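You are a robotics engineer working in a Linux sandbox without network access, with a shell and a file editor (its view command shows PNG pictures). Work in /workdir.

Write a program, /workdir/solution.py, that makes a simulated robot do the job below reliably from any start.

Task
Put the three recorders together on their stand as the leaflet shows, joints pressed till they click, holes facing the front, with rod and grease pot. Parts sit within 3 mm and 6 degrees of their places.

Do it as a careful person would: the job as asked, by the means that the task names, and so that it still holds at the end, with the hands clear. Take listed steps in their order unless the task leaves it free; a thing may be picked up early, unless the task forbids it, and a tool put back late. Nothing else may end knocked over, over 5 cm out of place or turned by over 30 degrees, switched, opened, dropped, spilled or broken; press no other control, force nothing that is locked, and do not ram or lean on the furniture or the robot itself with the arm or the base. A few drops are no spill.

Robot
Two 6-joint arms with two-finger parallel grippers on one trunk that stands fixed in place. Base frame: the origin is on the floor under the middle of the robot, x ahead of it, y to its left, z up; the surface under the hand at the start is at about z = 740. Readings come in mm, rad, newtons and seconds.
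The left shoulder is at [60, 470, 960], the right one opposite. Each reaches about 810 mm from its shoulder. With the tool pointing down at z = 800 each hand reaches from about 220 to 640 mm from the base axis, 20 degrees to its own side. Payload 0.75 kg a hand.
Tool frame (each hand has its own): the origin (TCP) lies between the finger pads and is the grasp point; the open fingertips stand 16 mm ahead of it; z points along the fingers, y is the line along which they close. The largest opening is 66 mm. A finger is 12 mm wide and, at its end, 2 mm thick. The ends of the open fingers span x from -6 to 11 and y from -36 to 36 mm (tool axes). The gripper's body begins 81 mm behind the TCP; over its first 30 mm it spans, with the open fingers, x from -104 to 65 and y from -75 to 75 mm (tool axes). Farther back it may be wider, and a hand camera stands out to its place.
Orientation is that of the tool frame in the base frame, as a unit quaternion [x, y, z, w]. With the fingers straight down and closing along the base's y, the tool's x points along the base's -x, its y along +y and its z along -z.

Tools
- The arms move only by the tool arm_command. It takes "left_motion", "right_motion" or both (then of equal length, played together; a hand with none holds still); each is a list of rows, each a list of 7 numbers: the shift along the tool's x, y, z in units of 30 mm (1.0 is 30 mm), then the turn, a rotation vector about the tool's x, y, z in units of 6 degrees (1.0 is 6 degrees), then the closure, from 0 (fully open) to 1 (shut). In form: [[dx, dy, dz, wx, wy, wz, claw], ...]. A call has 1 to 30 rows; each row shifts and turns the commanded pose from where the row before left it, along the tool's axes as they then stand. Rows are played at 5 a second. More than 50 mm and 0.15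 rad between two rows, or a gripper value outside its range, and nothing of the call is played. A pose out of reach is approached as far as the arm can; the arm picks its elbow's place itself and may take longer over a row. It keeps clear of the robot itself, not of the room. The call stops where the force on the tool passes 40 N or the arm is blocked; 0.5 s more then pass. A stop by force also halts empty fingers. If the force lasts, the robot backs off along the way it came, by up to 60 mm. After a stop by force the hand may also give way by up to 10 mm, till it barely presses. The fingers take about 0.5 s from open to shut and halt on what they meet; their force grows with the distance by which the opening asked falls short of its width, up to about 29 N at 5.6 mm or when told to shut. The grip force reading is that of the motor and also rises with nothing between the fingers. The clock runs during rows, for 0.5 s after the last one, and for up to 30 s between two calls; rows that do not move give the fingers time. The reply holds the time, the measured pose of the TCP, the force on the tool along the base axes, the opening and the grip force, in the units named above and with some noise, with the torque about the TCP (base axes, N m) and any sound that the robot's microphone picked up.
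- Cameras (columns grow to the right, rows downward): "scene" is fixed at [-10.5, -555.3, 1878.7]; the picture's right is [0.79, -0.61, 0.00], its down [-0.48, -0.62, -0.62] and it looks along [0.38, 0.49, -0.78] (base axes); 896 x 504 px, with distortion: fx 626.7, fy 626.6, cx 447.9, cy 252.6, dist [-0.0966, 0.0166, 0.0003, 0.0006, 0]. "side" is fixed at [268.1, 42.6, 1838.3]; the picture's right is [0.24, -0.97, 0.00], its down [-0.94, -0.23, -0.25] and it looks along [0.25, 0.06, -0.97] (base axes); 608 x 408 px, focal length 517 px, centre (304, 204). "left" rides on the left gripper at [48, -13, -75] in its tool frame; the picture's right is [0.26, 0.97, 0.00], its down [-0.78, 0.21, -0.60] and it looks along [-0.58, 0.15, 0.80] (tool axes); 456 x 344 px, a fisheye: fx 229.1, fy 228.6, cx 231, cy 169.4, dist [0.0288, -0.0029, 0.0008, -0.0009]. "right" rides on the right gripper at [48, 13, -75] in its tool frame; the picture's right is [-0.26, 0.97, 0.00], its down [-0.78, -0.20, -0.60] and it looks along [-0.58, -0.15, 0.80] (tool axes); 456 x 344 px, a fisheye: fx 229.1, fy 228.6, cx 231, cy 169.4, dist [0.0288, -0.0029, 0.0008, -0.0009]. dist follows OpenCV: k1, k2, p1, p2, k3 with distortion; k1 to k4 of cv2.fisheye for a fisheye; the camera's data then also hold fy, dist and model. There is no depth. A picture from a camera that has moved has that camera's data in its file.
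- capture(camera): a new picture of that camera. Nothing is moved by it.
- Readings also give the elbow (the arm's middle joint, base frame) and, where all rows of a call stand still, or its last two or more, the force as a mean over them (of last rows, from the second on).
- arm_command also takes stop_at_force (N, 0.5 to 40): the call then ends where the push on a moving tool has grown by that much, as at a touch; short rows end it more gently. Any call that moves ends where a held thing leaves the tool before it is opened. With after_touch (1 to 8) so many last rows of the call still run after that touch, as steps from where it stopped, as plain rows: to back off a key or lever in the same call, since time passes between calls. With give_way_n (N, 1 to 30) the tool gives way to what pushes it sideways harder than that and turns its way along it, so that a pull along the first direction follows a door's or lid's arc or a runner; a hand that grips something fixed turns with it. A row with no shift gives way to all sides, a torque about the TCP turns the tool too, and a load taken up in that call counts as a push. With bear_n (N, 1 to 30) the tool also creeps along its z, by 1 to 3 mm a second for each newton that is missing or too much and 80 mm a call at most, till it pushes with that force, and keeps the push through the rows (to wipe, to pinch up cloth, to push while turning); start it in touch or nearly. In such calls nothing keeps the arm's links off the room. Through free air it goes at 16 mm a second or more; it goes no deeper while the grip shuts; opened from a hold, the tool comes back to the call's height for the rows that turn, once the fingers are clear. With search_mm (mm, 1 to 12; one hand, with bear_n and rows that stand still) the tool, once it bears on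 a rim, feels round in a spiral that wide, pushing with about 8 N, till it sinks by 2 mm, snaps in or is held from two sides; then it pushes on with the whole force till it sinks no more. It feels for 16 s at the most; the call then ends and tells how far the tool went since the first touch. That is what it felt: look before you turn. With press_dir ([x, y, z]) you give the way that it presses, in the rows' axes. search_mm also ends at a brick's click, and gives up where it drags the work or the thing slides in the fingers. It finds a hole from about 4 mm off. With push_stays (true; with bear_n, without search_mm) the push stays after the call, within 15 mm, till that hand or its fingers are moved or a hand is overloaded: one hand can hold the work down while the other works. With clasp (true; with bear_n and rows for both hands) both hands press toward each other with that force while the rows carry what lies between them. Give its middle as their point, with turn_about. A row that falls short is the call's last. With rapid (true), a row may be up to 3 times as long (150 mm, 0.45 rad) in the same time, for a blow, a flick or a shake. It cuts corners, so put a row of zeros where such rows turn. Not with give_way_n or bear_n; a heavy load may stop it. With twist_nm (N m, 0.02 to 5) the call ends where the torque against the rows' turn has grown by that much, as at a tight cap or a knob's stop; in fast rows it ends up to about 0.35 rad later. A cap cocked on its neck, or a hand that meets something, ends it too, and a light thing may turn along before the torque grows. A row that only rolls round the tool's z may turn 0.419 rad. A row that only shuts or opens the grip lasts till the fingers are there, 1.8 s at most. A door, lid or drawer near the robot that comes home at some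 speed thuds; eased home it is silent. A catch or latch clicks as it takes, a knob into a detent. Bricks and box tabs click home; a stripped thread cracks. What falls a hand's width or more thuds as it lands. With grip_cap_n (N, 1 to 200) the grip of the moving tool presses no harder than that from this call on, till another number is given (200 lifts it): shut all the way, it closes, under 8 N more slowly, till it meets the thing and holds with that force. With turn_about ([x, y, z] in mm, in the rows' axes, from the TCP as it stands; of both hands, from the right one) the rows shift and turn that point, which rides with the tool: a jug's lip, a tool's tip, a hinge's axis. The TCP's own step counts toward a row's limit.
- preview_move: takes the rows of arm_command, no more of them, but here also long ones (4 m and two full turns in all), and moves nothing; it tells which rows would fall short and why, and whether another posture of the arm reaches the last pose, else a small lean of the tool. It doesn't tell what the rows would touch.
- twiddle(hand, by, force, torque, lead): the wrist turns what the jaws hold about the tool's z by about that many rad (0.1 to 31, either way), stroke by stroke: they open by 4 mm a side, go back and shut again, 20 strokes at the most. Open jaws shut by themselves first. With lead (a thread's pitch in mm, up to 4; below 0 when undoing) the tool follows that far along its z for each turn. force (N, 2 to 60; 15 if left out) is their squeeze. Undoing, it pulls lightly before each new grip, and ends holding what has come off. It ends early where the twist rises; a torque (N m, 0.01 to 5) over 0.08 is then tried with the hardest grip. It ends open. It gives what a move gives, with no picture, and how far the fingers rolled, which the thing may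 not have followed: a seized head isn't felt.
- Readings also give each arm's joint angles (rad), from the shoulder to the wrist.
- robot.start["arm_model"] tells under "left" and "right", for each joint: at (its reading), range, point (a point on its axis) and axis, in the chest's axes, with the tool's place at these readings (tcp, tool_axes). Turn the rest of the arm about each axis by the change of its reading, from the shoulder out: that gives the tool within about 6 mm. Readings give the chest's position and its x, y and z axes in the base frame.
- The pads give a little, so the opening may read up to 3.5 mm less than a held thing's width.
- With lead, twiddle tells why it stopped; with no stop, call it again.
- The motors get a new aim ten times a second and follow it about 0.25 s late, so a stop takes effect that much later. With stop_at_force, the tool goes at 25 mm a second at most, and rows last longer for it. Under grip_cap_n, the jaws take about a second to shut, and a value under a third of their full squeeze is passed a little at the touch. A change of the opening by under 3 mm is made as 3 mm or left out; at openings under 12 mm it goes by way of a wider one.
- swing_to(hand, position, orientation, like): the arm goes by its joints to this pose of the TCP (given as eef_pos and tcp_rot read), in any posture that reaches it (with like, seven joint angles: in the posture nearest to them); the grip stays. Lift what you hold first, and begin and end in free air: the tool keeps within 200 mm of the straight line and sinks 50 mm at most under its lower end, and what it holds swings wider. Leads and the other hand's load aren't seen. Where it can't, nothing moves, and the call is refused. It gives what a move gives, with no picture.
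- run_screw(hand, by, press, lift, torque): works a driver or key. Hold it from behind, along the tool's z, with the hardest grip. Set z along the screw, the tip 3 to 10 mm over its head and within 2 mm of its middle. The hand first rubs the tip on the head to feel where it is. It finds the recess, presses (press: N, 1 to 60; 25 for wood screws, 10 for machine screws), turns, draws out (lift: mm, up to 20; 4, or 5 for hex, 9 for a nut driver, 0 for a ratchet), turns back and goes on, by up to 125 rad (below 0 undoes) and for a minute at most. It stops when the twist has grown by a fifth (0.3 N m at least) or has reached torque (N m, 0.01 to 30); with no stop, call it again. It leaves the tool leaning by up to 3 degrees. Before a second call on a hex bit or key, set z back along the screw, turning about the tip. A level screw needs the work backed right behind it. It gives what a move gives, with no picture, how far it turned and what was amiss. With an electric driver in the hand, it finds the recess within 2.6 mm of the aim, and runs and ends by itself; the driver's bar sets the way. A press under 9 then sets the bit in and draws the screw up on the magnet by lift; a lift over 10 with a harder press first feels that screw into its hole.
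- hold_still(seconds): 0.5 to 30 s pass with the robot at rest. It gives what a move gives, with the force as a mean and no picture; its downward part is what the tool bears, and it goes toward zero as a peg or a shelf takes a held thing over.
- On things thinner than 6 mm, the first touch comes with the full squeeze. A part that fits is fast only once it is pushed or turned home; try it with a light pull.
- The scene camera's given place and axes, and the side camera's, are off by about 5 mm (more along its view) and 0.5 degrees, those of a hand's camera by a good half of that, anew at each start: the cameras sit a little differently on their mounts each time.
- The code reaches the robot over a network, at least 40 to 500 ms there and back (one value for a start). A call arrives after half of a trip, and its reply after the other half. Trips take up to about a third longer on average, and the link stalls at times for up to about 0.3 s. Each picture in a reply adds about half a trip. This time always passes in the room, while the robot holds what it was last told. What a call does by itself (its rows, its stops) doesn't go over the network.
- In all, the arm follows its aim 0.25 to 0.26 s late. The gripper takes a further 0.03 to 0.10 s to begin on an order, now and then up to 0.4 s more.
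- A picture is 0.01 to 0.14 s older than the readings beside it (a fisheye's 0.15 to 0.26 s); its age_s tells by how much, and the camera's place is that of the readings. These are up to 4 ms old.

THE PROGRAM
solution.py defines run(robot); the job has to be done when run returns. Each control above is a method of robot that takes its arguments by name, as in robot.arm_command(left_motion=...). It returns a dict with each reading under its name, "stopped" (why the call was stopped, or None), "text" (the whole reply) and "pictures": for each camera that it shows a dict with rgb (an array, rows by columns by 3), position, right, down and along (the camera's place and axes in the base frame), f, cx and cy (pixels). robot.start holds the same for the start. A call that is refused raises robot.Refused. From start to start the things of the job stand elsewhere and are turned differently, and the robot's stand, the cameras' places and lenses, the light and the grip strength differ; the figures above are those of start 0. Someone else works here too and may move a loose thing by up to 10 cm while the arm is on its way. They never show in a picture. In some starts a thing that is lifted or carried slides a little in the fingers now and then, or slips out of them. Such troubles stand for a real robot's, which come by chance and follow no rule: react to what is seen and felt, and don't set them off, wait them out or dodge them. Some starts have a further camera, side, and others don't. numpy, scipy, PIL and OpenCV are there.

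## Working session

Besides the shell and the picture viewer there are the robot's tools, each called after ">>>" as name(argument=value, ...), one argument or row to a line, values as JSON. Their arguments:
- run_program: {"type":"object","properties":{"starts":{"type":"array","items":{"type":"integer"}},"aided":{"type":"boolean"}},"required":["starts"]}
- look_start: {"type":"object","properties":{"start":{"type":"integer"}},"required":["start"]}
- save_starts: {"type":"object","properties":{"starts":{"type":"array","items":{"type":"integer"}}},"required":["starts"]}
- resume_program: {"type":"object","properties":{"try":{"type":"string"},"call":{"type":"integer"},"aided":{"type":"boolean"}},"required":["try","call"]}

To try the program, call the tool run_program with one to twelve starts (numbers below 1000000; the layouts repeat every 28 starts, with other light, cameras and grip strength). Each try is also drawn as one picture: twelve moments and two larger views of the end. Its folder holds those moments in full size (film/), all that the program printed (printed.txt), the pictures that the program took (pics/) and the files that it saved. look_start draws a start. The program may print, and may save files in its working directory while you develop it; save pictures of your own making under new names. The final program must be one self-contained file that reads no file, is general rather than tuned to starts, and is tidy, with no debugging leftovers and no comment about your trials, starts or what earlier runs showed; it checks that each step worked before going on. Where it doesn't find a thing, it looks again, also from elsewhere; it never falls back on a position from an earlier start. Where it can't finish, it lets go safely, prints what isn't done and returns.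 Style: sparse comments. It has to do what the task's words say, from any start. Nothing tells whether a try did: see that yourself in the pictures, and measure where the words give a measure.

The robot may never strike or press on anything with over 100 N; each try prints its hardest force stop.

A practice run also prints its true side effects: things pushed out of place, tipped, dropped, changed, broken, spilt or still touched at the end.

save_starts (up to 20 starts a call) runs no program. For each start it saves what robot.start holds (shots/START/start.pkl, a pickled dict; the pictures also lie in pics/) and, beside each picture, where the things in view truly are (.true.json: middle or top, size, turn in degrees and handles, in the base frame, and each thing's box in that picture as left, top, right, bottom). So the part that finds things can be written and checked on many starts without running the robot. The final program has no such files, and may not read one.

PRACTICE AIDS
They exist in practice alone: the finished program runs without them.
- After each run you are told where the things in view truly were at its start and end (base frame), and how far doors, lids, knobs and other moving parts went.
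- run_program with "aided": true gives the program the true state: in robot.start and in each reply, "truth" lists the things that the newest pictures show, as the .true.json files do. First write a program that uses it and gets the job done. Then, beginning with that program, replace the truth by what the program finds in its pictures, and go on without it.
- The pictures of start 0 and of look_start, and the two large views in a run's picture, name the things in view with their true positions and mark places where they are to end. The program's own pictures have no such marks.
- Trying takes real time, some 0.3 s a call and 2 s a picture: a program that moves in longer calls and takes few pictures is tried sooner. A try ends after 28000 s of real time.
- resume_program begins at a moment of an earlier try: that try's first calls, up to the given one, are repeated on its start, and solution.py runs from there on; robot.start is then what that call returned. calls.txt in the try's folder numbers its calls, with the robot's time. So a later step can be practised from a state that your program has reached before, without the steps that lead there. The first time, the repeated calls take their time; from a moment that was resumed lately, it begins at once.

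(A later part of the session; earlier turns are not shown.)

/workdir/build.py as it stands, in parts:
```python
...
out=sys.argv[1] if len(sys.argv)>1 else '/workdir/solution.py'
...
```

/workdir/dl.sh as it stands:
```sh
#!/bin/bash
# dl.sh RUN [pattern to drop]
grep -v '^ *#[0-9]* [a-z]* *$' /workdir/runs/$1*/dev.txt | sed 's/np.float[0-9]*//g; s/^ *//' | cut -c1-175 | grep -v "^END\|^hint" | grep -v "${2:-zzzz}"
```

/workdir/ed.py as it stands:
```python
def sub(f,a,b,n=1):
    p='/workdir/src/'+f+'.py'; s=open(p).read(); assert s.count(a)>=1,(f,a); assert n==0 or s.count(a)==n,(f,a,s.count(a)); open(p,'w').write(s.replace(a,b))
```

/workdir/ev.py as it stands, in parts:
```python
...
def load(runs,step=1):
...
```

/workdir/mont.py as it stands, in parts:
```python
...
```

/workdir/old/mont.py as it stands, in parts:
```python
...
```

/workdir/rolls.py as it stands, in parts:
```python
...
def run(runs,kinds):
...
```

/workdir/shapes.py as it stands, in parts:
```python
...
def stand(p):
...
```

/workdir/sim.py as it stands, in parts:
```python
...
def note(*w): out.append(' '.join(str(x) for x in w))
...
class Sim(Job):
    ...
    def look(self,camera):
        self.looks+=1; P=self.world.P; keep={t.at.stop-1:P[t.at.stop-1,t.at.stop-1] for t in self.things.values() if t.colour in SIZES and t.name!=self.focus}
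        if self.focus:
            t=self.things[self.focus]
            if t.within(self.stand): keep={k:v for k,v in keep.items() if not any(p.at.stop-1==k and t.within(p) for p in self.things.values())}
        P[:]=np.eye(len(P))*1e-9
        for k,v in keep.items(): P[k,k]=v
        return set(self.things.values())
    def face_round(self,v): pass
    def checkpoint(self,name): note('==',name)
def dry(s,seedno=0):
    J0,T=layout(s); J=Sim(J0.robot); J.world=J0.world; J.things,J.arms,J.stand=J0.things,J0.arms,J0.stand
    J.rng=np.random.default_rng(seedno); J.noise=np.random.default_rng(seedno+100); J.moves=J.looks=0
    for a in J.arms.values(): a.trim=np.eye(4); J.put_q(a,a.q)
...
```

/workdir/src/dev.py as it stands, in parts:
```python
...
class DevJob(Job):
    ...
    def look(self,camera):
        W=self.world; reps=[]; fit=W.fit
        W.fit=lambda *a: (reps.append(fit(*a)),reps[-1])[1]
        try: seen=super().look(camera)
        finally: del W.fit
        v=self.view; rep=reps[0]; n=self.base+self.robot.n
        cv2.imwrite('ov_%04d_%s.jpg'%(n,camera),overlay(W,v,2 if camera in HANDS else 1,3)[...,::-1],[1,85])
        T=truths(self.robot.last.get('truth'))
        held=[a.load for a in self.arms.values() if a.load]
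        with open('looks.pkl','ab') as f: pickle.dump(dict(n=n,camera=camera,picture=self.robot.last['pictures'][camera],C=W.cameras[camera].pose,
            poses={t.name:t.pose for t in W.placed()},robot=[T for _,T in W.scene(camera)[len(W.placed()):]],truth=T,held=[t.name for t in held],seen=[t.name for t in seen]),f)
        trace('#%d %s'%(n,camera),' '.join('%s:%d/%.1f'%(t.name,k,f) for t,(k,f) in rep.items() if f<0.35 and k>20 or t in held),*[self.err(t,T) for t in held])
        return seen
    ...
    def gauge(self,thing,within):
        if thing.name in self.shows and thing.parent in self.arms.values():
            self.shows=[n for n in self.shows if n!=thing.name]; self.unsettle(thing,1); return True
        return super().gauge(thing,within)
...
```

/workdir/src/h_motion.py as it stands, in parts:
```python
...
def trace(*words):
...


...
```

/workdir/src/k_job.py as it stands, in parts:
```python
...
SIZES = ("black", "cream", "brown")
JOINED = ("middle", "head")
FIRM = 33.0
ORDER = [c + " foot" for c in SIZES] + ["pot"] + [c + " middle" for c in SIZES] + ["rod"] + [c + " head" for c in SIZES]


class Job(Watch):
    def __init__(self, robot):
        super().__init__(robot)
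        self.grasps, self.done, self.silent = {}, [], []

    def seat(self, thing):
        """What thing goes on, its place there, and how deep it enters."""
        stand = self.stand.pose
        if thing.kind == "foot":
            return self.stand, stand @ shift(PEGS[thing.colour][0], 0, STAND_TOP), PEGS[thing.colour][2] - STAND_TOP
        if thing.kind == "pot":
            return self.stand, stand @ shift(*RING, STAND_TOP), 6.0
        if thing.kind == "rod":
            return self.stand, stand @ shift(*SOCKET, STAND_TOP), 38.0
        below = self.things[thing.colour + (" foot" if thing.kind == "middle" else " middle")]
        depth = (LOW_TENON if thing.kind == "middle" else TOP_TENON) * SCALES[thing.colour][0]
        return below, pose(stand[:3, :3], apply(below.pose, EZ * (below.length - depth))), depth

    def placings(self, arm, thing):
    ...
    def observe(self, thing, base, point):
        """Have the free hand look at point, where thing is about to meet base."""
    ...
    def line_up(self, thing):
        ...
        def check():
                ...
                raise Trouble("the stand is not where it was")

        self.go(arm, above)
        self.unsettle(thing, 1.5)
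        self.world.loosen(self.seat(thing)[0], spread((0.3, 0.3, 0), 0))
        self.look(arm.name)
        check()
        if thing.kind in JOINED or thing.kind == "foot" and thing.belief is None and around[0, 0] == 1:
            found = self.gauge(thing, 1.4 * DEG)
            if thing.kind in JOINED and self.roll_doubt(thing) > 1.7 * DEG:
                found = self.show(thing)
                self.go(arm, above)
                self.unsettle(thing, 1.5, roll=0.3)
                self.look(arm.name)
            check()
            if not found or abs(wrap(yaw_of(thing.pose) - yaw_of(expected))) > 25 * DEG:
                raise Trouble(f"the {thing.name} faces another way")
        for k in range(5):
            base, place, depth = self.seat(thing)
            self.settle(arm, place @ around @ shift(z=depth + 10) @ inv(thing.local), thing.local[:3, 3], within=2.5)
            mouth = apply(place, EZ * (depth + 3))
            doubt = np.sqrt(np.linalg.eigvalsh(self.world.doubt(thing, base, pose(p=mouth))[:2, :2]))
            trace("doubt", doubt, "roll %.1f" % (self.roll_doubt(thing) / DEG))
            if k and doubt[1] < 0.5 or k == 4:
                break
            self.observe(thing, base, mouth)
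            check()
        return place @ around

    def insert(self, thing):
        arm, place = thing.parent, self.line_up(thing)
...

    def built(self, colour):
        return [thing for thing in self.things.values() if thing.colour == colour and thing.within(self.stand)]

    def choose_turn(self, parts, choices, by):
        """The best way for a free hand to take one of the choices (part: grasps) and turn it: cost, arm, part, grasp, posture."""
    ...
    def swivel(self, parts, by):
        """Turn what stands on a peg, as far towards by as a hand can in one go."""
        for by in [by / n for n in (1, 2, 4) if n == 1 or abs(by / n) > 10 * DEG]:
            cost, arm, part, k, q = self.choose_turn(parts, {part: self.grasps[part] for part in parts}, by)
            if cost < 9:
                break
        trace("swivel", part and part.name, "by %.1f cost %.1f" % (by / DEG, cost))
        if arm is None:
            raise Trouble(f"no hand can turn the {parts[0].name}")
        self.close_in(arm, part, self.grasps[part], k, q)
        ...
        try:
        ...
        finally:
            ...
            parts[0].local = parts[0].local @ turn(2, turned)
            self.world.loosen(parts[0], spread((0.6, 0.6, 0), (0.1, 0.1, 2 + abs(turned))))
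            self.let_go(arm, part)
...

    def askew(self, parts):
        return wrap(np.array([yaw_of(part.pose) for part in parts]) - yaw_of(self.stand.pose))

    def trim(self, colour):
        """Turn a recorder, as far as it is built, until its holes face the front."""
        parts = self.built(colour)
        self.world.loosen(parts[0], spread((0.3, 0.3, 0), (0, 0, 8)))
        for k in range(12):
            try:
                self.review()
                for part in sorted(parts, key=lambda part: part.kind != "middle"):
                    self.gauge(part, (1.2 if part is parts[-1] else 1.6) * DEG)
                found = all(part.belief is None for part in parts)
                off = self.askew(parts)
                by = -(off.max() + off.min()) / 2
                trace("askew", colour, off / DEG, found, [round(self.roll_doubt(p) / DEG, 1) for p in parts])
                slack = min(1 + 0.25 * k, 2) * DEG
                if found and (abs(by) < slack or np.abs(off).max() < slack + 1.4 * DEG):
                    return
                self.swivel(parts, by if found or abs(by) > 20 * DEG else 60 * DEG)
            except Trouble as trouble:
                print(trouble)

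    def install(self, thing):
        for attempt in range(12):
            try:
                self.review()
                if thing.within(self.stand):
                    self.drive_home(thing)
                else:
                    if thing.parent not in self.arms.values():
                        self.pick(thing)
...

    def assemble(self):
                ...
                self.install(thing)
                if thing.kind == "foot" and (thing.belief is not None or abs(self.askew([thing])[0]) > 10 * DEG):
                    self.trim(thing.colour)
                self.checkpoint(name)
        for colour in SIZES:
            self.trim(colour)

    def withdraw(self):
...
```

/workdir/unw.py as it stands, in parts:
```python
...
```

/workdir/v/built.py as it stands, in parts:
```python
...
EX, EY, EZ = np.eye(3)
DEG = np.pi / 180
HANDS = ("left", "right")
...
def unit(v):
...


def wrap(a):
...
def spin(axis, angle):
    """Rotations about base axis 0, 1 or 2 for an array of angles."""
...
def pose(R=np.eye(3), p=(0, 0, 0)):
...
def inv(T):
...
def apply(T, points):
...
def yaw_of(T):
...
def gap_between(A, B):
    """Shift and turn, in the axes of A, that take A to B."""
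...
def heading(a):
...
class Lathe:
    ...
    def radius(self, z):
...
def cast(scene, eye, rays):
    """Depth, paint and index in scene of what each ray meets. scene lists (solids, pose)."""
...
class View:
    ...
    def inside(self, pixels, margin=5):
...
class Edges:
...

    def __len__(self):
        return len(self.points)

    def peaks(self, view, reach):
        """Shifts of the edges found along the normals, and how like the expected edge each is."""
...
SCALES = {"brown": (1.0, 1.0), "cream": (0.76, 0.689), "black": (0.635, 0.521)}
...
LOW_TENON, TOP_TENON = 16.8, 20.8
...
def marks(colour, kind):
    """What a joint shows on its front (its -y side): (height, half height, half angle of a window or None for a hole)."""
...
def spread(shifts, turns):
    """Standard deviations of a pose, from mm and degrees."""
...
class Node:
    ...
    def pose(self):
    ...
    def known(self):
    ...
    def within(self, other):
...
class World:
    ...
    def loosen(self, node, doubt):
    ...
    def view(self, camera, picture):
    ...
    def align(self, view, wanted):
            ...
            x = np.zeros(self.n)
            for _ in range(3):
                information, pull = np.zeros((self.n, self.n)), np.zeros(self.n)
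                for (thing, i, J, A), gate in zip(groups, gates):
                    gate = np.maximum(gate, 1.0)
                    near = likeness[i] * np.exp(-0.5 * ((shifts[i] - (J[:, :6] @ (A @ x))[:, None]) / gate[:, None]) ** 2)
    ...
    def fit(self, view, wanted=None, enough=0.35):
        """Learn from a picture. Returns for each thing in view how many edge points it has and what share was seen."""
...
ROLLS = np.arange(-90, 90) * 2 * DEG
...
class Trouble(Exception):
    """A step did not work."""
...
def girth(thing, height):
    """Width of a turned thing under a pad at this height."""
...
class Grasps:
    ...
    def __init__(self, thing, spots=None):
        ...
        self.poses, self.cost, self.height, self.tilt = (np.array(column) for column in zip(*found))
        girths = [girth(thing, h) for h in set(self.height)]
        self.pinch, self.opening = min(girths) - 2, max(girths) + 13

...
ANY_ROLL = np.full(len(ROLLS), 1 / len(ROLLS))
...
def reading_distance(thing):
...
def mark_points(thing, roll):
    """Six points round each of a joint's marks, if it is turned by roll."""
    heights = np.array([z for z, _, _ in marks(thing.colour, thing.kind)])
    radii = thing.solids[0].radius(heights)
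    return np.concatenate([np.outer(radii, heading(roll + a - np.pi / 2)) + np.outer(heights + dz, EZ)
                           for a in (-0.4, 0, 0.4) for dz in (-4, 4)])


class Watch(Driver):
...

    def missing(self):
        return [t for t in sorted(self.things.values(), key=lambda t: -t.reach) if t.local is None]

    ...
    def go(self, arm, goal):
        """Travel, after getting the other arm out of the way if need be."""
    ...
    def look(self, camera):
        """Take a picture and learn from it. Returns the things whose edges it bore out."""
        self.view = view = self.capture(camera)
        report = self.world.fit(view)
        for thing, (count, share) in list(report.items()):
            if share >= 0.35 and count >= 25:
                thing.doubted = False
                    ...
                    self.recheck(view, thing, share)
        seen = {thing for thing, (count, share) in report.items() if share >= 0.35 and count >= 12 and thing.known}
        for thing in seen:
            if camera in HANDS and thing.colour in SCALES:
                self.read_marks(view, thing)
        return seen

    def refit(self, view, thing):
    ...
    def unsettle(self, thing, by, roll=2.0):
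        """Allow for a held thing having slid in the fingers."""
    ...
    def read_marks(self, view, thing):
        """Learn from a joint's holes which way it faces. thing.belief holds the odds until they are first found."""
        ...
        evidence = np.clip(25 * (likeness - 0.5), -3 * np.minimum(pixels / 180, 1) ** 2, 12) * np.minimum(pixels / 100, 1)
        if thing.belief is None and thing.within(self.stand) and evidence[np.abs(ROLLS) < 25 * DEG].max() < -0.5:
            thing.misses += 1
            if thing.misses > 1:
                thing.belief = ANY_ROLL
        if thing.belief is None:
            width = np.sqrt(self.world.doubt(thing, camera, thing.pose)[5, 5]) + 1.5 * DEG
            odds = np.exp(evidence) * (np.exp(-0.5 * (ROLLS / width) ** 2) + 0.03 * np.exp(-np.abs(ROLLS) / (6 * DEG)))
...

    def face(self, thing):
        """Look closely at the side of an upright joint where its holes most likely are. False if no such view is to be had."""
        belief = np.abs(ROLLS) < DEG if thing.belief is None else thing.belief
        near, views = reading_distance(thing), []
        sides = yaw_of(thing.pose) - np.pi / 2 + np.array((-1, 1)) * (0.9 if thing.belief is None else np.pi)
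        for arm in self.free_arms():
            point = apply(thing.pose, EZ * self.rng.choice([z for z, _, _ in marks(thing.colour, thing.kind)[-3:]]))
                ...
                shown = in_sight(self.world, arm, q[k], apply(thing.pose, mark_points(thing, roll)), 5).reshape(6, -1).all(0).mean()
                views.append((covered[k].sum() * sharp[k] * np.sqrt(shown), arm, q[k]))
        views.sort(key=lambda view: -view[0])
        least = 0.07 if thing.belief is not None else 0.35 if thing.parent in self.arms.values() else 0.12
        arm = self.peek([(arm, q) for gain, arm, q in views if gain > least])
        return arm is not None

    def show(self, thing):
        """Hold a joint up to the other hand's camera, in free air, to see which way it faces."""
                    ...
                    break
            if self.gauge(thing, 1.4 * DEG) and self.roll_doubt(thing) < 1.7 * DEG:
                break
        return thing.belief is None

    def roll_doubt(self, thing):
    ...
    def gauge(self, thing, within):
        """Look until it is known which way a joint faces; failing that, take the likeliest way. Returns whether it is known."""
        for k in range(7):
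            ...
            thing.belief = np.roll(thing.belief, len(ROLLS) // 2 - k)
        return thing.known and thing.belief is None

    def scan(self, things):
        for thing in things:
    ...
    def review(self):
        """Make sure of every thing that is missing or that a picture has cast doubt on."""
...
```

```bash
cd /workdir; export OMP_NUM_THREADS=1 OPENBLAS_NUM_THREADS=1; python3 - <<'EOF'
from ed import sub
sub('c_solid','''    def __len__(self):
        return len(self.points)

''','')
sub('j_watch','''    heights = np.array([z for z, _, _ in marks(thing.colour, thing.kind)])
    radii = thing.solids[0].radius(heights)
    return np.concatenate([np.outer(radii, heading(roll + a - np.pi / 2)) + np.outer(heights + dz, EZ)
                           for a in (-0.4, 0, 0.4) for dz in (-4, 4)])
''','''    heights, halves, _ = zip(*marks(thing.colour, thing.kind))
    wide = 0.65 if thing.kind == "head" else 0.4
    rims = [np.add(heights, np.multiply(halves, side)) for side in (-1.6, 1.6)]
    return np.concatenate([np.outer(thing.solids[0].radius(z), heading(roll + a - np.pi / 2)) + np.outer(z, EZ)
                           for a in (-wide, 0, wide) for z in rims])
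''')
sub('j_watch','''        report = self.world.fit(view)
        for thing, (count, share) in list(report.items()):
''','''        held = {arm.load: arm.load.local for arm in self.arms.values() if arm.load is not None}
        report = self.world.fit(view)
        for thing, (count, share) in list(report.items()):
''')
sub('j_watch','''        seen = {thing for thing, (count, share) in report.items() if share >= 0.35 and count >= 12 and thing.known}
        for thing in seen:
            if camera in HANDS and thing.colour in SCALES:
                self.read_marks(view, thing)
        return seen
''','''        for thing, before in held.items():
            slide = np.abs(gap_between(inv(before), inv(thing.local)) / spread(1, 1)).max()
            self.world.loosen(thing, spread(0, (0, 0, 0.5 * max(slide - 2.5, 0))))
        for thing, (count, share) in report.items():
            if share >= 0.35 and count >= 12 and thing.known and camera in HANDS and thing.colour in SCALES:
                self.read_marks(view, thing)
''')
sub('j_watch','''"""Take a picture and learn from it. Returns the things whose edges it bore out."""''','''"""Take a picture and learn from it."""''')
sub('j_watch','''.max() < -0.5:
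            thing.misses += 1
            trace("MISS", thing.name, thing.misses)
            if thing.misses > 1:
                thing.belief = ANY_ROLL
''','''.max() < -1:
            thing.misses += 1
            trace("MISS", thing.name, thing.misses)
            if thing.misses > 1 and len(self.built(thing.colour)) == 1:
                thing.belief = ANY_ROLL
            elif thing.misses > 1 and thing.kind != "foot":
                self.world.loosen(self.things[thing.colour + " foot"], spread(0, (0, 0, 20)))
''')
sub('j_watch','''    def missing(self):''','''    def built(self, colour):
        return [thing for thing in self.things.values() if thing.colour == colour and thing.within(self.stand)]

    def missing(self):''')
sub('k_job','''    def built(self, colour):
        return [thing for thing in self.things.values() if thing.colour == colour and thing.within(self.stand)]

''','')
sub('j_watch','''    def face(self, thing):
        """Look closely at the side of an upright joint where its holes most likely are. False if no such view is to be had."""
        belief = np.abs(ROLLS) < DEG if thing.belief is None else thing.belief
        near, views = reading_distance(thing), []
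        sides = yaw_of(thing.pose) - np.pi / 2 + np.array((-1, 1)) * (0.9 if thing.belief is None else np.pi)
''','''    def sights(self, thing, belief, scope):
        """Close views of an upright joint, best first, given the odds of its rolls: (gain, arm, posture, roll that faces it)."""
        near, views = reading_distance(thing), []
        sides = yaw_of(thing.pose) - np.pi / 2 + np.array((-scope, scope))
''')
sub('j_watch','''                views.append((covered[k].sum() * sharp[k] * np.sqrt(shown), arm, q[k]))
        views.sort(key=lambda view: -view[0])
''','''                views.append((covered[k].sum() * sharp[k] * np.sqrt(shown), arm, q[k], side[k]))
        return sorted(views, key=lambda view: -view[0])

    def face(self, thing):
        """Look closely at the side of an upright joint where its holes most likely are. False if no such view is to be had."""
        views = self.sights(thing, np.abs(ROLLS) < DEG, 0.9) if thing.belief is None else self.sights(thing, thing.belief, np.pi)
''')
sub('j_watch','''        least = 0.07 if thing.belief is not None else 0.35 if thing.parent in self.arms.values() else 0.12
''','''        least = 0.07 if thing.belief is not None else 0.35 if thing.parent in self.arms.values() or thing.kind == "foot" else 0.12
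''')
sub('j_watch','for gain, arm, q in views if gain > least','for gain, arm, q, _ in views if gain > least')

sub('k_job','''        self.grasps, self.done, self.silent = {}, [], []
''','''        self.grasps, self.done, self.silent = {}, [], []
        self.facing = dict.fromkeys(SIZES, 0.0)
''')
sub('k_job','''        below = self.things[thing.colour + (" foot" if thing.kind == "middle" else " middle")]
        depth = (LOW_TENON if thing.kind == "middle" else TOP_TENON) * SCALES[thing.colour][0]
        return below, pose(stand[:3, :3], apply(below.pose, EZ * (below.length - depth))), depth
''','''        parts = self.built(thing.colour)[:JOINED.index(thing.kind) + 1]
        below, depth = parts[-1], (LOW_TENON if thing.kind == "middle" else TOP_TENON) * SCALES[thing.colour][0]
        return below, pose(stand[:3, :3] @ spin(2, self.askew(parts).mean()), apply(below.pose, EZ * (below.length - depth))), depth
''')
sub('k_job','''            found = self.gauge(thing, 1.4 * DEG)
            if thing.kind in JOINED and self.roll_doubt(thing) > 1.7 * DEG:
                found = self.show(thing)
                self.go(arm, above)
                self.unsettle(thing, 1.5, roll=0.3)
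                self.look(arm.name)
            check()
            if not found or abs(wrap(yaw_of(thing.pose) - yaw_of(expected))) > 25 * DEG:
                raise Trouble(f"the {thing.name} faces another way")
        for k in range(5):
''','''            self.gauge(thing, 1.4 * DEG)
            for enough in (1.7, 2.5, 2.5) if thing.kind in JOINED else ():
                if self.roll_doubt(thing) > enough * DEG:
                    self.show(thing)
                    self.go(arm, above)
                    self.unsettle(thing, 1.5, roll=0.3)
                    self.look(arm.name)
            check()
            if thing.belief is not None or abs(yaw_of(inv(self.seat(thing)[1]) @ thing.pose)) > 25 * DEG:
                raise Trouble(f"the {thing.name} faces another way")
        roll_doubt = self.roll_doubt(thing)
        for k in range(5):
''')
sub('k_job','''            self.observe(thing, base, mouth)
            check()
''','''            self.observe(thing, base, mouth)
            check()
            if thing.kind in JOINED and self.roll_doubt(thing) > roll_doubt + 1.5 * DEG:
                raise Trouble(f"the {thing.name} slid in the fingers")
''')
sub('j_watch','''            if self.gauge(thing, 1.4 * DEG) and self.roll_doubt(thing) < 1.7 * DEG:
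                break
        return thing.belief is None
''','''            self.gauge(thing, 1.4 * DEG)
            if self.roll_doubt(thing) < 1.7 * DEG:
                break
''')
sub('j_watch','''failing that, take the likeliest way. Returns whether it is known."""''','''failing that, take the likeliest way."""''')
sub('j_watch','''        return thing.known and thing.belief is None

''','''
''')
sub('k_job','''(0.1, 0.1, 2 + abs(turned))''','''(0.1, 0.1, 6 if len(parts) == 1 else 1.5)''')
sub('k_job','''        return wrap(np.array([yaw_of(part.pose) for part in parts]) - yaw_of(self.stand.pose))
''','''        """How far each of a recorder's parts is turned from the front."""
        return yaw_of(inv(self.stand.pose) @ parts[0].pose) + np.array([yaw_of(inv(parts[0].pose) @ part.pose) for part in parts])

    def plain_side(self, parts):
        """The turn that brings a recorder's holes to where a camera can get close to them, as near the front as may be."""
        liking = 1 / (1 + (wrap(ROLLS + self.askew(parts)[-1]) / (100 * DEG)) ** 2)
        views = self.sights(parts[-1], liking, np.pi)
        return views[0][3] if views and abs(views[0][3]) > 20 * DEG else 60 * DEG
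''')
import re
p='src/k_job.py'; s=open(p).read()
a=s.index('    def trim(self, colour):'); b=s.index('    def install(self')
s=s[:a]+'''    def trim(self, colour):
        """Turn a whole recorder until its holes face the front, an unfinished one until they are read. Returns whether it was turned."""
        parts = self.built(colour)
        self.world.loosen(parts[0], spread((0.3, 0.3, 0), (0, 0, 8)))
        for k in range(12):
            try:
                self.review()
                for part in sorted(parts, key=lambda part: part.kind != "middle"):
                    self.gauge(part, (1.2 if part is parts[-1] else 1.6) * DEG)
                off = self.askew(parts)
                trace("askew", colour, off / DEG, self.facing[colour] / DEG, [round(self.roll_doubt(p) / DEG, 1) for p in parts])
                if self.roll_doubt(parts[-1]) > (2.2 + 0.2 * k) * DEG:
                    by = self.plain_side(parts)
                    self.facing[colour] = off[-1] + by
                elif len(parts) < 3:
                    by = wrap(self.facing[colour] - off[-1])
                    if abs(by) < ROUGHLY:
                        return k > 0
                else:
                    by = -(off.max() + off.min()) / 2
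                    if abs(by) < min(1.2 + 0.2 * k, 2) * DEG or np.abs(off).max() < 2.8 * DEG:
                        return k > 0
                self.swivel(parts, by)
            except Trouble as trouble:
                print(trouble)
        return True

'''+s[b:]
open(p,'w').write(s)
sub('k_job','''                if thing.kind == "foot" and (thing.belief is not None or abs(self.askew([thing])[0]) > 10 * DEG):
''','''                if thing.kind in ("foot", "head") and (thing.belief is not None or abs(self.askew([thing])[0]) > ROUGHLY):
''')
sub('k_job','''        for colour in SIZES:
            self.trim(colour)
''','''        for _ in range(3):
            if not any([self.trim(colour) for colour in SIZES]):
                break
''')
sub('k_job','FIRM = 33.0\n','FIRM = 33.0\nROUGHLY = 15 * DEG\n')
sub('dev','''        try: seen=super().look(camera)
        finally: del W.fit
''','''        try: super().look(camera)
        finally: del W.fit
        seen=[t for t,(k,f) in reps[0].items() if f>=0.35 and k>=12]
''')
sub('dev','self.unsettle(thing,1); return True','self.unsettle(thing,1); return')
EOF
grep -n "self.gauge(\|self.show(" src/*.py; python3 build.py v/built.py; (python3 sim.py 21 4 5 > v/o1.txt 2>&1 &) ; python3 sim.py 14 17 0; sleep 5; cat v/o1.txt; grep "face\|askew\|swivel\|==\|show" v/sim_21.txt | sed 's/np.float64//g' | head -90
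```

```text
src/j_watch.py:270:            self.gauge(thing, 1.4 * DEG)
src/k_job.py:125:                self.gauge(thing, 3 * DEG)
src/k_job.py:284:            self.gauge(thing, 1.4 * DEG)
src/k_job.py:287:                    self.show(thing)
src/k_job.py:454:                    self.gauge(part, (1.2 if part is parts[-1] else 1.6) * DEG)
v/built.py 2412 lines, widest 152
14 yaw   20 22112212332 0 shows 3 looks 145 cpu 60 []
17 yaw   30 21112212322 0 shows 3 looks 136 cpu 55 []
0 yaw -101 21212221111 0 shows 1 looks 120 cpu 59 []
21 yaw   30 21112222332 0 shows 2 looks 143 cpu 54 []
4 yaw   14 21213222333 0 shows 3 looks 161 cpu 48 []
5 yaw -165 11112221113 0 shows 3 looks 125 cpu 53 []
face black foot held ('0.29', 'right')
== black foot
face cream foot held ('0.74', 'right')
== cream foot
face brown foot held ('0.00', 'left')
== brown foot
== pot
face black foot stand ('0.40', 'left')
askew black [0.] 0.0 [(0.0)]
face black middle held ('0.30', 'right')
show black middle 0.83 [ 13. -17.]
== black middle
face cream foot stand ('0.62', 'right')
askew cream [-0.] 0.0 [(0.0)]
face cream middle held ('1.04', 'right')
== cream middle
face brown foot stand ('1.09', 'right')
askew brown [0.] 0.0 [(0.0)]
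face brown middle held ('1.18', 'right')
== brown middle
== rod
face black middle stand ('0.35', 'right')
askew black [0. 0.] 0.0 [(0.0), (0.0)]
face black head held ('0.44', 'right')
== black head
face cream middle stand ('0.80', 'right')
askew cream [-0. -0.] 0.0 [(0.0), (0.0)]
face cream head held ('0.77', 'right')
== cream head
face brown middle stand ('1.24', 'right')
askew brown [0. 0.] 0.0 [(0.0), (0.0)]
face brown head held
show brown head 0.77 [ 18. -17.]
== brown head
face black middle stand ('0.29', 'right')
face black head stand ('0.46', 'right')
askew black [ 0.  0. -0.] 0.0 [(0.0), (0.0), (0.0)]
face cream middle stand ('0.77', 'right')
face cream head stand ('0.92', 'right')
askew cream [-0. -0. -0.] 0.0 [(0.0), (0.0), (0.0)]
face brown middle stand ('1.19', 'right')
face brown head stand ('0.91', 'right')
askew brown [0. 0. 0.] 0.0 [(0.0), (0.0), (0.0)]
```

```bash
cd /workdir; export OMP_NUM_THREADS=1 OPENBLAS_NUM_THREADS=1; python3 - <<'EOF'
p='sim.py'; s=open(p).read()
s=s.replace("""        self.looks+=1; P=self.world.P;""","""        if self.focus and out[-1].startswith('face') and float(out[-1].split("'")[1])<(0.65 if self.focus=='black foot' else 0.3): self.focus=None
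        self.looks+=1; P=self.world.P;""")
open(p,'w').write(s)
EOF
(python3 sim.py 21 4 5 > v/o1.txt 2>&1 &) ; python3 sim.py 14 17 12; sleep 5; cat v/o1.txt; grep "face\|askew\|swivel\|==\|show\|took" v/sim_21.txt | sed 's/np.float64//g' | head -100
```

```text
14 yaw   20 22112212322 0 shows 3 looks 141 cpu 62 []
17 yaw   30 21112212322 0 shows 3 looks 136 cpu 58 []
12 yaw  -33 21213222111 0 shows 1 looks 131 cpu 50 []
21 yaw   30 21113222432 0 shows 1 looks 154 cpu 59 []
4 yaw   14 21213222333 0 shows 3 looks 161 cpu 50 []
5 yaw -165 11112221113 0 shows 3 looks 125 cpu 56 []
took black foot right h 23 tilt 45 gap 13.1 of 16.1
took black foot left h 47 tilt 45 gap 19.4 of 22.4
face black foot held ('0.29', 'right')
== black foot
took cream foot left h 62 tilt 90 gap 23.9 of 26.9
face cream foot held ('0.74', 'right')
== cream foot
took brown foot right h 90 tilt 30 gap 32.5 of 35.5
face brown foot held ('0.00', 'left')
== brown foot
took pot left h 18 tilt 68 gap 26.8 of 29.8
== pot
face black foot stand ('0.40', 'left')
face black foot stand ('0.61', 'left')
face black foot stand ('0.62', 'left')
askew black [0.] 0.0 [(10.3)]
swivel black foot by -74.2 cost 4.9
took black foot left h 47 tilt 90 gap 19.4 of 22.4
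face black foot stand ('0.85', 'left')
askew black [-74.22] -74.22014090449522 [(0.0)]
took black middle right h 49 tilt -15 gap 14.0 of 17.0
took black middle left h 86 tilt 15 gap 15.0 of 18.0
face black middle held ('0.54', 'right')
== black middle
face cream foot stand ('0.63', 'right')
askew cream [-0.] 0.0 [(0.0)]
took cream middle right h 64 tilt 0 gap 17.3 of 20.3
took cream middle left h 112 tilt 0 gap 18.5 of 21.5
face cream middle held ('0.70', 'right')
== cream middle
face brown foot stand ('1.16', 'right')
askew brown [0.] 0.0 [(0.0)]
took brown middle right h 114 tilt 0 gap 24.2 of 27.2
took brown middle left h 159 tilt 0 gap 25.2 of 28.2
face brown middle held ('1.17', 'right')
== brown middle
took rod right h 153 tilt 0 gap 2.2 of 5.2
took rod left h 209 tilt 0 gap 10.2 of 13.2
== rod
face black middle stand ('0.58', 'left')
askew black [-74.22 -74.22] -74.22014090449522 [(0.0), (0.0)]
took black head left h 11 tilt 15 gap 21.0 of 24.0
took black head right h 73 tilt 0 gap 19.8 of 22.8
took black head left h 33 tilt 0 gap 16.4 of 19.4
face black head held ('0.00', 'right')
face black head held ('0.00', 'right')
face black head held ('0.00', 'right')
face black head held ('0.00', 'right')
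face black head held ('0.00', 'right')
face black head held ('0.00', 'right')
face black head held ('0.00', 'right')
face black head held ('0.00', 'right')
face black head held ('0.00', 'right')
face black head held ('0.00', 'right')
face black head held ('0.00', 'right')
face black head held ('0.00', 'right')
face black head held ('0.00', 'right')
face black middle stand ('0.51', 'right')
face black head stand ('0.93', 'right')
askew black [-74.22 -74.22 -74.22] -74.22014090449522 [(0.0), (0.0), (0.0)]
swivel black head by 74.2 cost 3.1
took black head left h 73 tilt 65 gap 19.8 of 22.8
face black head stand ('0.49', 'right')
askew black [-0.  0. -0.] -74.22014090449522 [(0.0), (0.0), (0.0)]
== black head
face cream middle stand ('0.87', 'right')
askew cream [-0. -0.] 0.0 [(0.0), (0.0)]
took cream head left h 61 tilt 0 gap 20.5 of 23.5
took cream head right h 97 tilt 30 gap 24.3 of 27.3
took cream head left h 44 tilt -15 gap 20.2 of 23.2
face cream head held ('0.80', 'right')
== cream head
face brown middle stand ('1.28', 'right')
askew brown [0. 0.] 0.0 [(0.0), (0.0)]
took brown head left h 89 tilt 30 gap 27.9 of 30.9
took brown head right h 64 tilt -15 gap 27.5 of 30.5
face brown head held
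show brown head 0.96 [  3. -17.]
== brown head
face black middle stand ('0.35', 'right')
askew black [-0.  0. -0.] -74.22014090449522 [(0.0), (0.0), (0.0)]
face cream middle stand ('0.79', 'right')
face cream head stand ('0.84', 'right')
askew cream [-0. -0. -0.] 0.0 [(0.0), (0.0), (0.0)]
face brown middle stand ('1.27', 'right')
face brown head stand ('0.96', 'right')
askew brown [0. 0. 0.] 0.0 [(0.0), (0.0), (0.0)]
```

```bash
cd /workdir; export OMP_NUM_THREADS=1; ./dl.sh 021_start21 | awk '/checkpoint rod/{p=1} /checkpoint black head/{p=0} p' | grep "took\|marks black head\|show\|^#.*right black head" | cut -c1-140; cat hr.py; cat mv.py
```

```text
took black middle left h 61 tilt 0 off 1.2 gap 13.5 of 17.3
took black head left h 11 tilt 15 off 0.5 gap 21.6 of 24.0
#708 right black head:35/0.9 [black head [ 0.3 -0.3 -0.6] tilt 31.1/31 yaw -129.8/-126.0]
#710 right black head:40/0.9 [black head [ 0.2 -0.6 -0.6] tilt 31.3/31 yaw -129.8/-126.0]
took black head right h 73 tilt 30 off 0.4 gap 19.0 of 22.8
#718 right black head:40/0.7 [black head [ 0.3 -0.2 -0.5] tilt 31.1/31 yaw -130.3/-126.0]
#725 right black head:83/0.6 [black head [0.1 0.2 1. ] tilt 129.3/130 yaw -3.9/-82.0]
took black head left h 33 tilt 0 off 0.9 gap 15.6 of 19.4
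#740 right black head:27/0.9 [black head [-0.3  0.2  0.5] tilt 130.1/130 yaw -1.8/-82.0]
marks black head px 0/454 at -6 like 0.00 odds 0.74
#749 right black head:73/0.8 [black head [ 0.5 -0.5 -1.5] tilt 1.3/1 yaw 28.3/30.0]
marks black head px 0/485 at -6 like 0.00 odds 0.75
#751 right black head:64/0.9 [black head [ 0.5 -0.4 -1.8] tilt 1.5/1 yaw 28.4/30.0]
marks black head px 0/0 at -6 like 0.00 odds 0.73
#753 right black head:72/0.9 [black head [ 0.4 -0.3 -0.9] tilt 1.6/1 yaw 28.3/30.0]
show black head 1.22 [  6. -17.]
marks black head px 0/0 at -6 like 0.00 odds 0.67
#759 right black head:77/0.9 [black head [ 0.6  0.1 -0.6] tilt 0.4/0 yaw 28.5/30.0]
marks black head px 0/0 at -6 like 0.00 odds 0.67
#761 right black head:82/0.9 [black head [ 0.9 -0.3 -1.3] tilt 0.3/0 yaw 28.6/30.0]
marks black head px 0/0 at -6 like 0.00 odds 0.67
#763 right black head:74/0.9 [black head [ 1.  -0.5 -1.1] tilt 0.3/0 yaw 28.6/30.0]
show black head 0.98 [ 13. -16.]
marks black head px 828/846 at 2 like 0.88 odds 1.00
#767 right black head:67/0.9 [black head [ 0.3 -0.8  0.7] tilt 29.5/29 yaw -25.4/-21.0]
marks black head px 0/1210 at -6 like 0.00 odds 0.77
#772 right black head:46/0.7 [black head [ 0.4 -0.5 -0.2] tilt 29.2/29 yaw -25.5/-21.0]
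marks black head px 1003/1003 at 4 like 0.83 odds 1.00
#774 right black head:69/0.9 [black head [ 0.6 -0.5 -0.2] tilt 29.2/29 yaw -25.5/-21.0]
marks black head px 1226/1226 at 4 like 0.84 odds 1.00
#776 right black head:73/0.8 [black head [ 0.5 -0.6 -0.2] tilt 29.2/29 yaw -25.5/-21.0]
show black head 1.11 [16. -2.]
marks black head px 914/935 at 2 like 0.88 odds 1.00
#785 right black head:44/1.0 [black head [ 1.  -0.4 -0.4] tilt 115.1/115 yaw 12.3/-132.0]
marks black head px 0/936 at -6 like 0.00 odds 0.66
#787 right black head:70/0.8 [black head [ 0.1 -0.4 -0.1] tilt 115.0/115 yaw 12.0/-132.0]
marks black head px 1041/1042 at 8 like 0.63 odds 0.77
#789 right black head:58/1.0 [black head [ 0.1 -0.5 -0.1] tilt 114.9/115 yaw 12.0/-132.0]
marks black head px 0/1061 at -6 like 0.00 odds 0.70
#791 right black head:62/0.8 [black head [-0.  -0.6 -0.1] tilt 114.9/115 yaw 11.9/-132.0]
show black head 1.14 [13. -3.]
marks black head px 959/965 at 6 like 0.58 odds 0.65
#797 right black head:54/1.0 [black head [-0.3 -0.9 -0.6] tilt 19.8/19 yaw -34.1/-31.0]
marks black head px 1007/1008 at 2 like 0.88 odds 1.00
#799 right black head:61/0.9 [black head [-0.  -0.9 -0.1] tilt 19.0/19 yaw -34.1/-31.0]
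marks black head px 0/823 at -6 like 0.00 odds 0.67
#803 right black head:66/1.0 [black head [-0.1 -0.1  1. ] tilt 18.9/18 yaw -34.1/-31.0]
marks black head px 904/924 at 2 like 0.91 odds 1.00
#807 right black head:53/0.9 [black head [-0.1 -0.3  0.8] tilt 18.9/18 yaw -31.9/-31.0]
#816 right black head:63/0.9 [black head [ 0.7 -0.7 -1.2] tilt 0.1/0 yaw 28.6/28.0]
from rolls import *
rows=[]
for r,L,t,like,px,dt in run(sorted(glob.glob('runs/01[4-9]*')),['foot']):
    if r.endswith('017_start13') and L['n']>500: continue
    if abs(t.pose[2,2])<0.9: continue
    near=abs(ROLLS)<7*DEG; far=(abs(ROLLS)>14*DEG)&(px>40)
    e=apply(inv(t.pose),L['C'][:3,3]); z=marks(t.colour,'foot')[0][0]
    k=np.flatnonzero(near)[like[near].argmax()]
    rows.append((r,L['n'],t.colour,np.degrees(np.arctan2(e[0],-e[1])),np.degrees(np.arctan2(e[2]-z,np.hypot(e[0],e[1]))),np.linalg.norm(e-z*EZ),px[near].min(),like[k],ROLLS[k]/DEG,like[far].max() if far.any() else 0,px.max()))
pickle.dump(rows,open('hr.pkl','wb'))
for c in SIZES:
  print(c)
  for lo,hi in ((30,60),(60,100),(100,150),(150,220),(220,2000)):
    tr=np.array([x[7] for x in rows if x[2]==c and lo<=x[6]<hi]); fa=np.array([x[9] for x in rows if x[2]==c and lo<=x[10]<hi and x[9]>0])
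    print('  px',lo,hi,'true n',len(tr),np.percentile(tr,[0,10,25,50,90]) if len(tr) else '','false max n',len(fa),np.percentile(fa,[50,90,100]) if len(fa) else '')
for x in rows:
    if x[6]>90 and x[7]<0.55 or x[9]>0.55: print('%s#%d %s az %4.0f el %4.0f d %3.0f px %4.0f like %.2f err %5.1f other %.2f %d'%x)
import sys,glob,cv2
from mont import montage
run=sys.argv[1]; ims=[];lab=[]; sc=1; cols=2
for a in sys.argv[2:]:
    if a[0]=='s': sc=float(a[1:]); continue
    if a[0]=='c': cols=int(a[1:]); continue
    for f in sorted(glob.glob(f'runs/{run}*/ov_{int(a):04d}_*.*g')): ims.append(cv2.imread(f)[...,::-1]); lab.append(a)
montage(ims,cols,'v/a.png',sc,lab)
```

```bash
cd /workdir; python3 mv.py 021_start21 749 753 767 772 774 789 s0.7 c2; cat rolls.py
```

```text
from unw import *
import glob
class Th: pass
def run(runs,kinds):
  for r in runs:
    for L in looks(r):
      if L['camera'] not in HANDS: continue
      for n in L['seen']:
        if n.split()[-1] not in kinds: continue
        t=Node(n,SH[n]); t.local=L['poses'][n]; tr=L['truth'].get(n)
        if tr is None: continue
        if abs(t.local[2,2])>0.98: t.local=t.local@turn(2,tr['yaw']*DEG-yaw_of(t.local))
        elif n in L['held']: continue
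        v=View(L['camera'],L['picture']); t0=time.time()
        like,px=match_marks(v,L['C'],scene_of(L),t)
        if px.max()>0: yield r,L,t,like,px,time.time()-t0
if __name__=='__main__':
  res={}
  for r,L,t,like,px,dt in run(sum([sorted(glob.glob('runs/'+a+'*')) for a in sys.argv[2:]],[]),sys.argv[1].split(',')):
    near=abs(ROLLS)<7*DEG; far=(abs(ROLLS)>14*DEG)&(px>0)
    e=apply(inv(t.pose),L['C'][:3,3])
    k=np.flatnonzero(near)[like[near].argmax()]; a,b,c=like[k-1:k+2]
    err=(ROLLS[k]/DEG+(a-c)/(a-2*b+c-1e-9)) if px[k-1:k+2].min()>0 else np.nan
    res.setdefault(t.name,[]).append('%s#%d az%4.0f px%4.0f true %.2f err %4.1f | px%4.0f other %.2f'%(r[5:].replace('_start',':'),L['n'],np.degrees(np.arctan2(e[0],-e[1])),px[90],b,err,px.max(),like[far].max() if far.any() else 0))
  for n,l in sorted(res.items()):
    print(n); print('\n'.join('   '.join(l[i:i+2]) for i in range(0,min(len(l),int(30)),2)))
```

View /workdir/v/a.png

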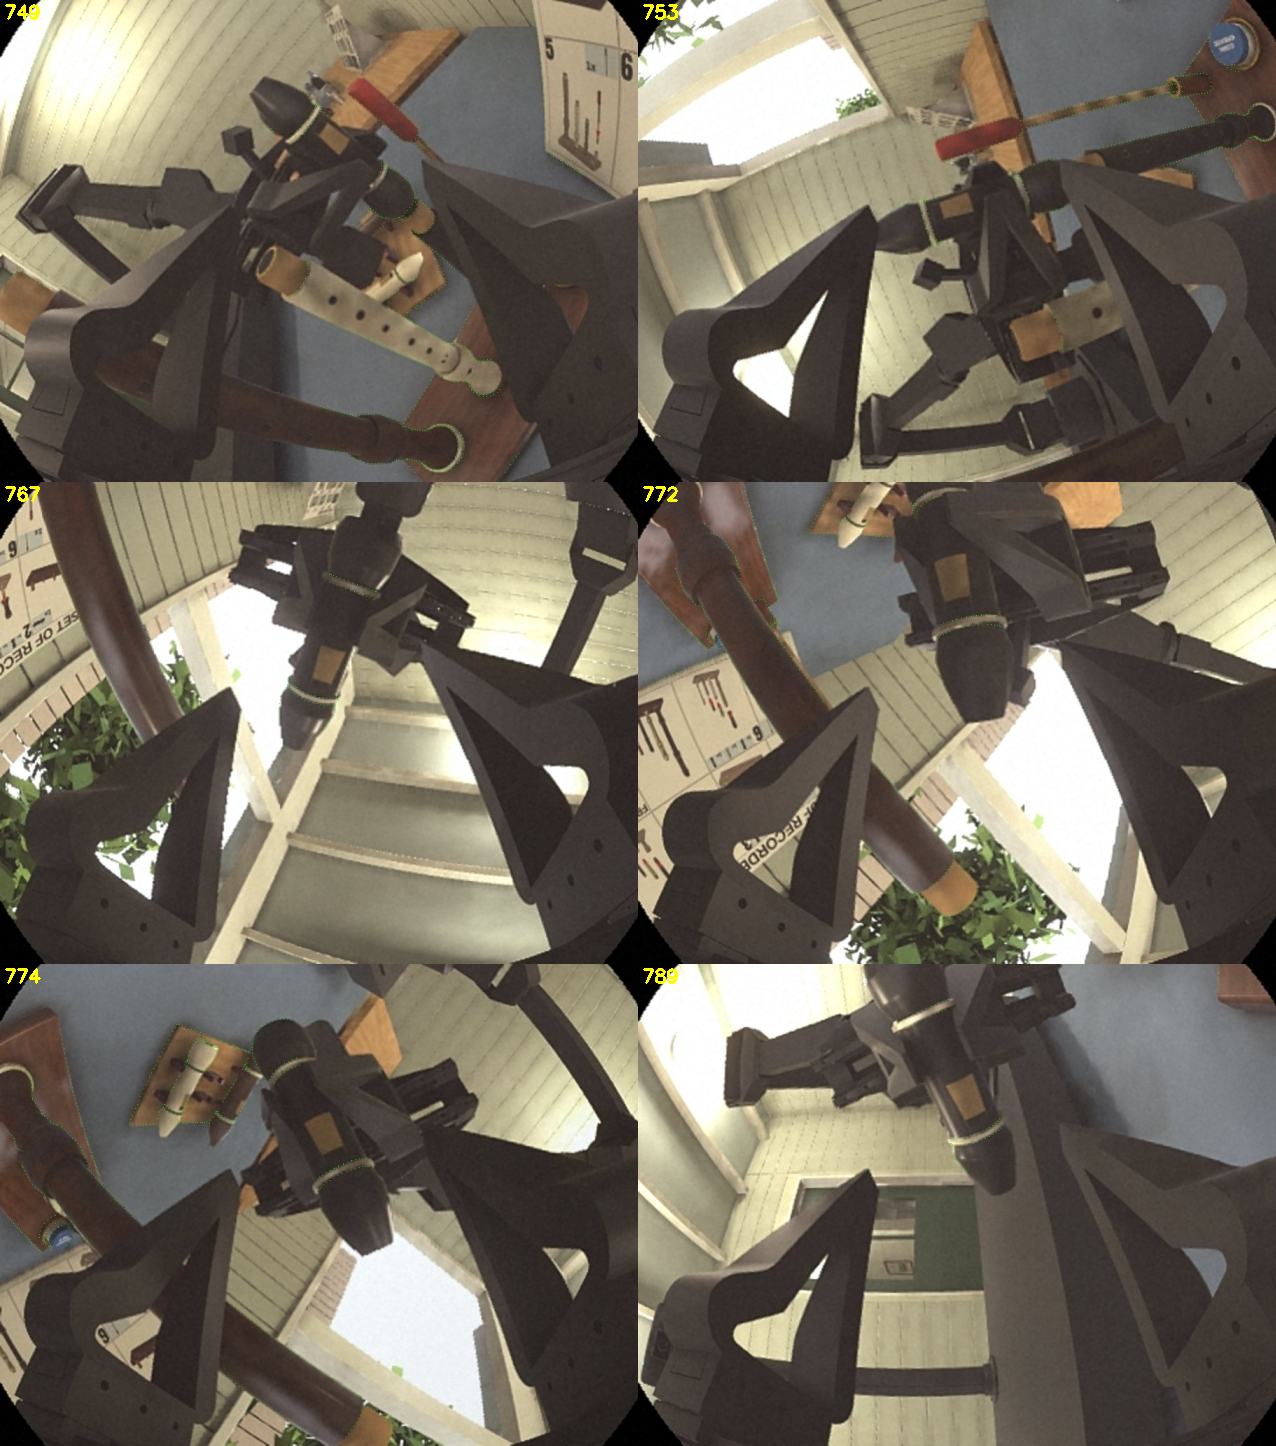

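```bash
cd /workdir; export OMP_NUM_THREADS=1 OPENBLAS_NUM_THREADS=1; cat > hd.py <<'EOF'
from rolls import *
rows=[]
for r,L,t,like,px,dt in run(sorted(glob.glob('runs/01[6-9]*')+glob.glob('runs/02*')),['head']):
    if abs(t.pose[2,2])<0.98: continue
    near=abs(ROLLS)<9*DEG
    k=np.flatnonzero(near)[like[near].argmax()]; a,b,c=like[k-1:k+2]
    e=apply(inv(t.pose),L['C'][:3,3])
    if px[k-1:k+2].min()>0.5*px[k]>0 and b>=max(a,c) and 25*(b-0.5)*min(px[k]/100,1)>3:
        rows.append((r[5:],L['n'],t.colour,t.name in L['held'],np.degrees(np.arctan2(e[0],-e[1])),px[k],b,ROLLS[k]/DEG+(a-c)/(a-2*b+c-1e-9)))
import os
old=pickle.load(open('hd.pkl','rb')) if os.path.exists('hd.pkl') else None
if old is None: pickle.dump(rows,open('hd.pkl','wb'))
for c in SIZES:
    for held in (True,False):
        e=np.array([x[7] for x in rows if x[2]==c and x[3]==held]); print(c,held,len(e),'rms %.1f max %.1f'%(np.sqrt((e**2).mean()),abs(e).max()) if len(e) else '')
if old:
    had={x[:3] for x in old}
    for x in rows:
        if x[:3] not in had: print('%s#%d %s %s az %.0f px %.0f like %.2f err %.1f'%x)
EOF
rm -f hd.pkl; python3 hd.py; python3 - <<'EOF'
from ed import sub
sub('f_find','''                sight = (points - eye)[::2].reshape(-1, 3)
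                shown = (cast(scene, eye, unit(sight))[0] > np.linalg.norm(sight, axis=1) - 2).reshape(-1, len(ahead))
                shown = np.convolve(~(shown & view.inside(at[::2], 2)).all(0), np.ones(len(u)), "valid") == 0
''','''                rows, vital = (slice(0, 21, 2), np.ones(len(u))) if angle is None else (slice(4, 17, 2), np.abs(u) < angle + DEG)
                sight = (points - eye)[rows].reshape(-1, 3)
                shown = (cast(scene, eye, unit(sight))[0] > np.linalg.norm(sight, axis=1) - 2).reshape(-1, len(ahead))
                shown = np.convolve(~(shown.all(0) & view.inside(at, 2).all(0)), vital, "valid") == 0
''')
sub('j_watch','''    wide = 0.65 if thing.kind == "head" else 0.4
    rims = [np.add(heights, np.multiply(halves, side)) for side in (-1.6, 1.6)]
''','''    wide, tall = (0.5, 1.0) if thing.kind == "head" else (0.4, 1.8)
    rims = [np.add(heights, np.multiply(halves, side)) for side in (-tall, tall)]
''')
EOF
python3 hd.py
```

```text
black True 9 rms 1.6 max 3.4
black False 25 rms 1.6 max 2.8
cream True 5 rms 0.9 max 1.3
cream False 15 rms 1.2 max 2.9
brown True 3 rms 0.7 max 1.1
brown False 12 rms 1.1 max 2.1
black True 19 rms 1.4 max 3.4
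black False 25 rms 1.6 max 2.8
cream True 5 rms 0.9 max 1.3
cream False 15 rms 1.2 max 2.9
brown True 5 rms 0.7 max 1.1
brown False 12 rms 1.1 max 2.1
019_start3#681 black True az 33 px 483 like 0.89 err -0.7
019_start3#685 black True az 27 px 311 like 0.94 err -0.3
019_start3#687 black True az 30 px 308 like 0.90 err 0.6
019_start3#689 black True az 29 px 280 like 0.90 err -0.7
021_start21#749 black True az -22 px 528 like 0.88 err -1.2
021_start21#751 black True az -22 px 543 like 0.93 err 0.1
021_start21#753 black True az -21 px 592 like 0.90 err -0.3
021_start21#759 black True az -22 px 531 like 0.90 err 1.9
021_start21#761 black True az -21 px 690 like 0.91 err 1.9
021_start21#763 black True az -18 px 613 like 0.91 err 1.8
021_start4#1331 brown True az -10 px 2285 like 0.85 err -0.1
021_start4#1335 brown True az -12 px 2708 like 0.84 err 1.0
```

```bash
cd /workdir; export OMP_NUM_THREADS=1 OPENBLAS_NUM_THREADS=1; python3 - <<'EOF'
from ed import sub
sub('i_plan','''        girths = [girth(thing, h) for h in set(self.height)]
''','''        if kind == "head" and not thing.parent_is_seat:
            (window, half, _), = marks(thing.colour, kind)
            self.cost = self.cost + 6 * (np.abs(self.height - window) < half + 7) * (np.abs(self.poses[:, 1, 1]) > 0.55)
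        girths = [girth(thing, h) for h in set(self.height)]
'''.replace(' and not thing.parent_is_seat',''))
p='sim.py'; s=open(p).read()
s=s.replace("    def face_round(self,v): pass\n","""    def face_round(self,v): pass
    def seated(self,thing,home):
        if thing.kind in JOINED and self.roll_doubt(thing)>2*DEG: note('!! BLIND',thing.name)
        super().seated(thing,home)
""")
open(p,'w').write(s)
EOF
(python3 sim.py 21 4 5 1 2 3 6 7 8 > v/o1.txt 2>&1 &) ; timeout 560 python3 sim.py 14 17 12 9 10 11 13 15 16; sleep 5; cat v/o1.txt
```

```text
14 yaw   20 22112212322 0 shows 3 looks 141 cpu 50 []
17 yaw   30 21112212322 0 shows 3 looks 136 cpu 50 []
12 yaw  -33 21213222111 0 shows 1 looks 131 cpu 48 ['BLIND cream head', 'BLIND brown head']
9 yaw  -91 11112221111 0 shows 0 looks 107 cpu 48 ['BLIND cream head', 'BLIND brown head']
10 yaw -106 21112221111 0 shows 0 looks 114 cpu 62 ['BLIND cream head', 'BLIND brown head']
11 yaw  -78 11212221111 0 shows 0 looks 113 cpu 55 ['BLIND cream head', 'BLIND brown head']
13 yaw  163 11112221111 0 shows 3 looks 115 cpu 44 ['BLIND black head', 'BLIND cream head', 'BLIND brown head']
15 yaw  -92 21212221111 0 shows 1 looks 123 cpu 58 ['BLIND black head', 'BLIND cream head', 'BLIND brown head']
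16 yaw  143 11112221112 0 shows 3 looks 119 cpu 45 ['BLIND black head', 'BLIND cream head']
21 yaw   30 21113222432 0 shows 1 looks 152 cpu 50 []
4 yaw   14 21213222333 0 shows 3 looks 162 cpu 48 []
5 yaw -165 11112221113 0 shows 4 looks 124 cpu 53 ['BLIND cream head']
1 yaw  -29  12 shows 0 looks 105 cpu 62 ['gave up on the black foot', 'Not in place: black foot, cream foot, brown foot, pot, black middle, cream middle, brown middle, rod, black head, cream head, brown head']
2 yaw -119 11212221111 0 shows 1 looks 115 cpu 50 ['BLIND cream head', 'BLIND brown head']
3 yaw -116 11213221111 0 shows 0 looks 118 cpu 58 ['BLIND cream head', 'BLIND brown head']
6 yaw  -98 11213221111 0 shows 0 looks 120 cpu 60 ['BLIND cream head', 'BLIND brown head']
7 yaw  -95 21212221111 0 shows 0 looks 116 cpu 63 ['BLIND brown head']
```

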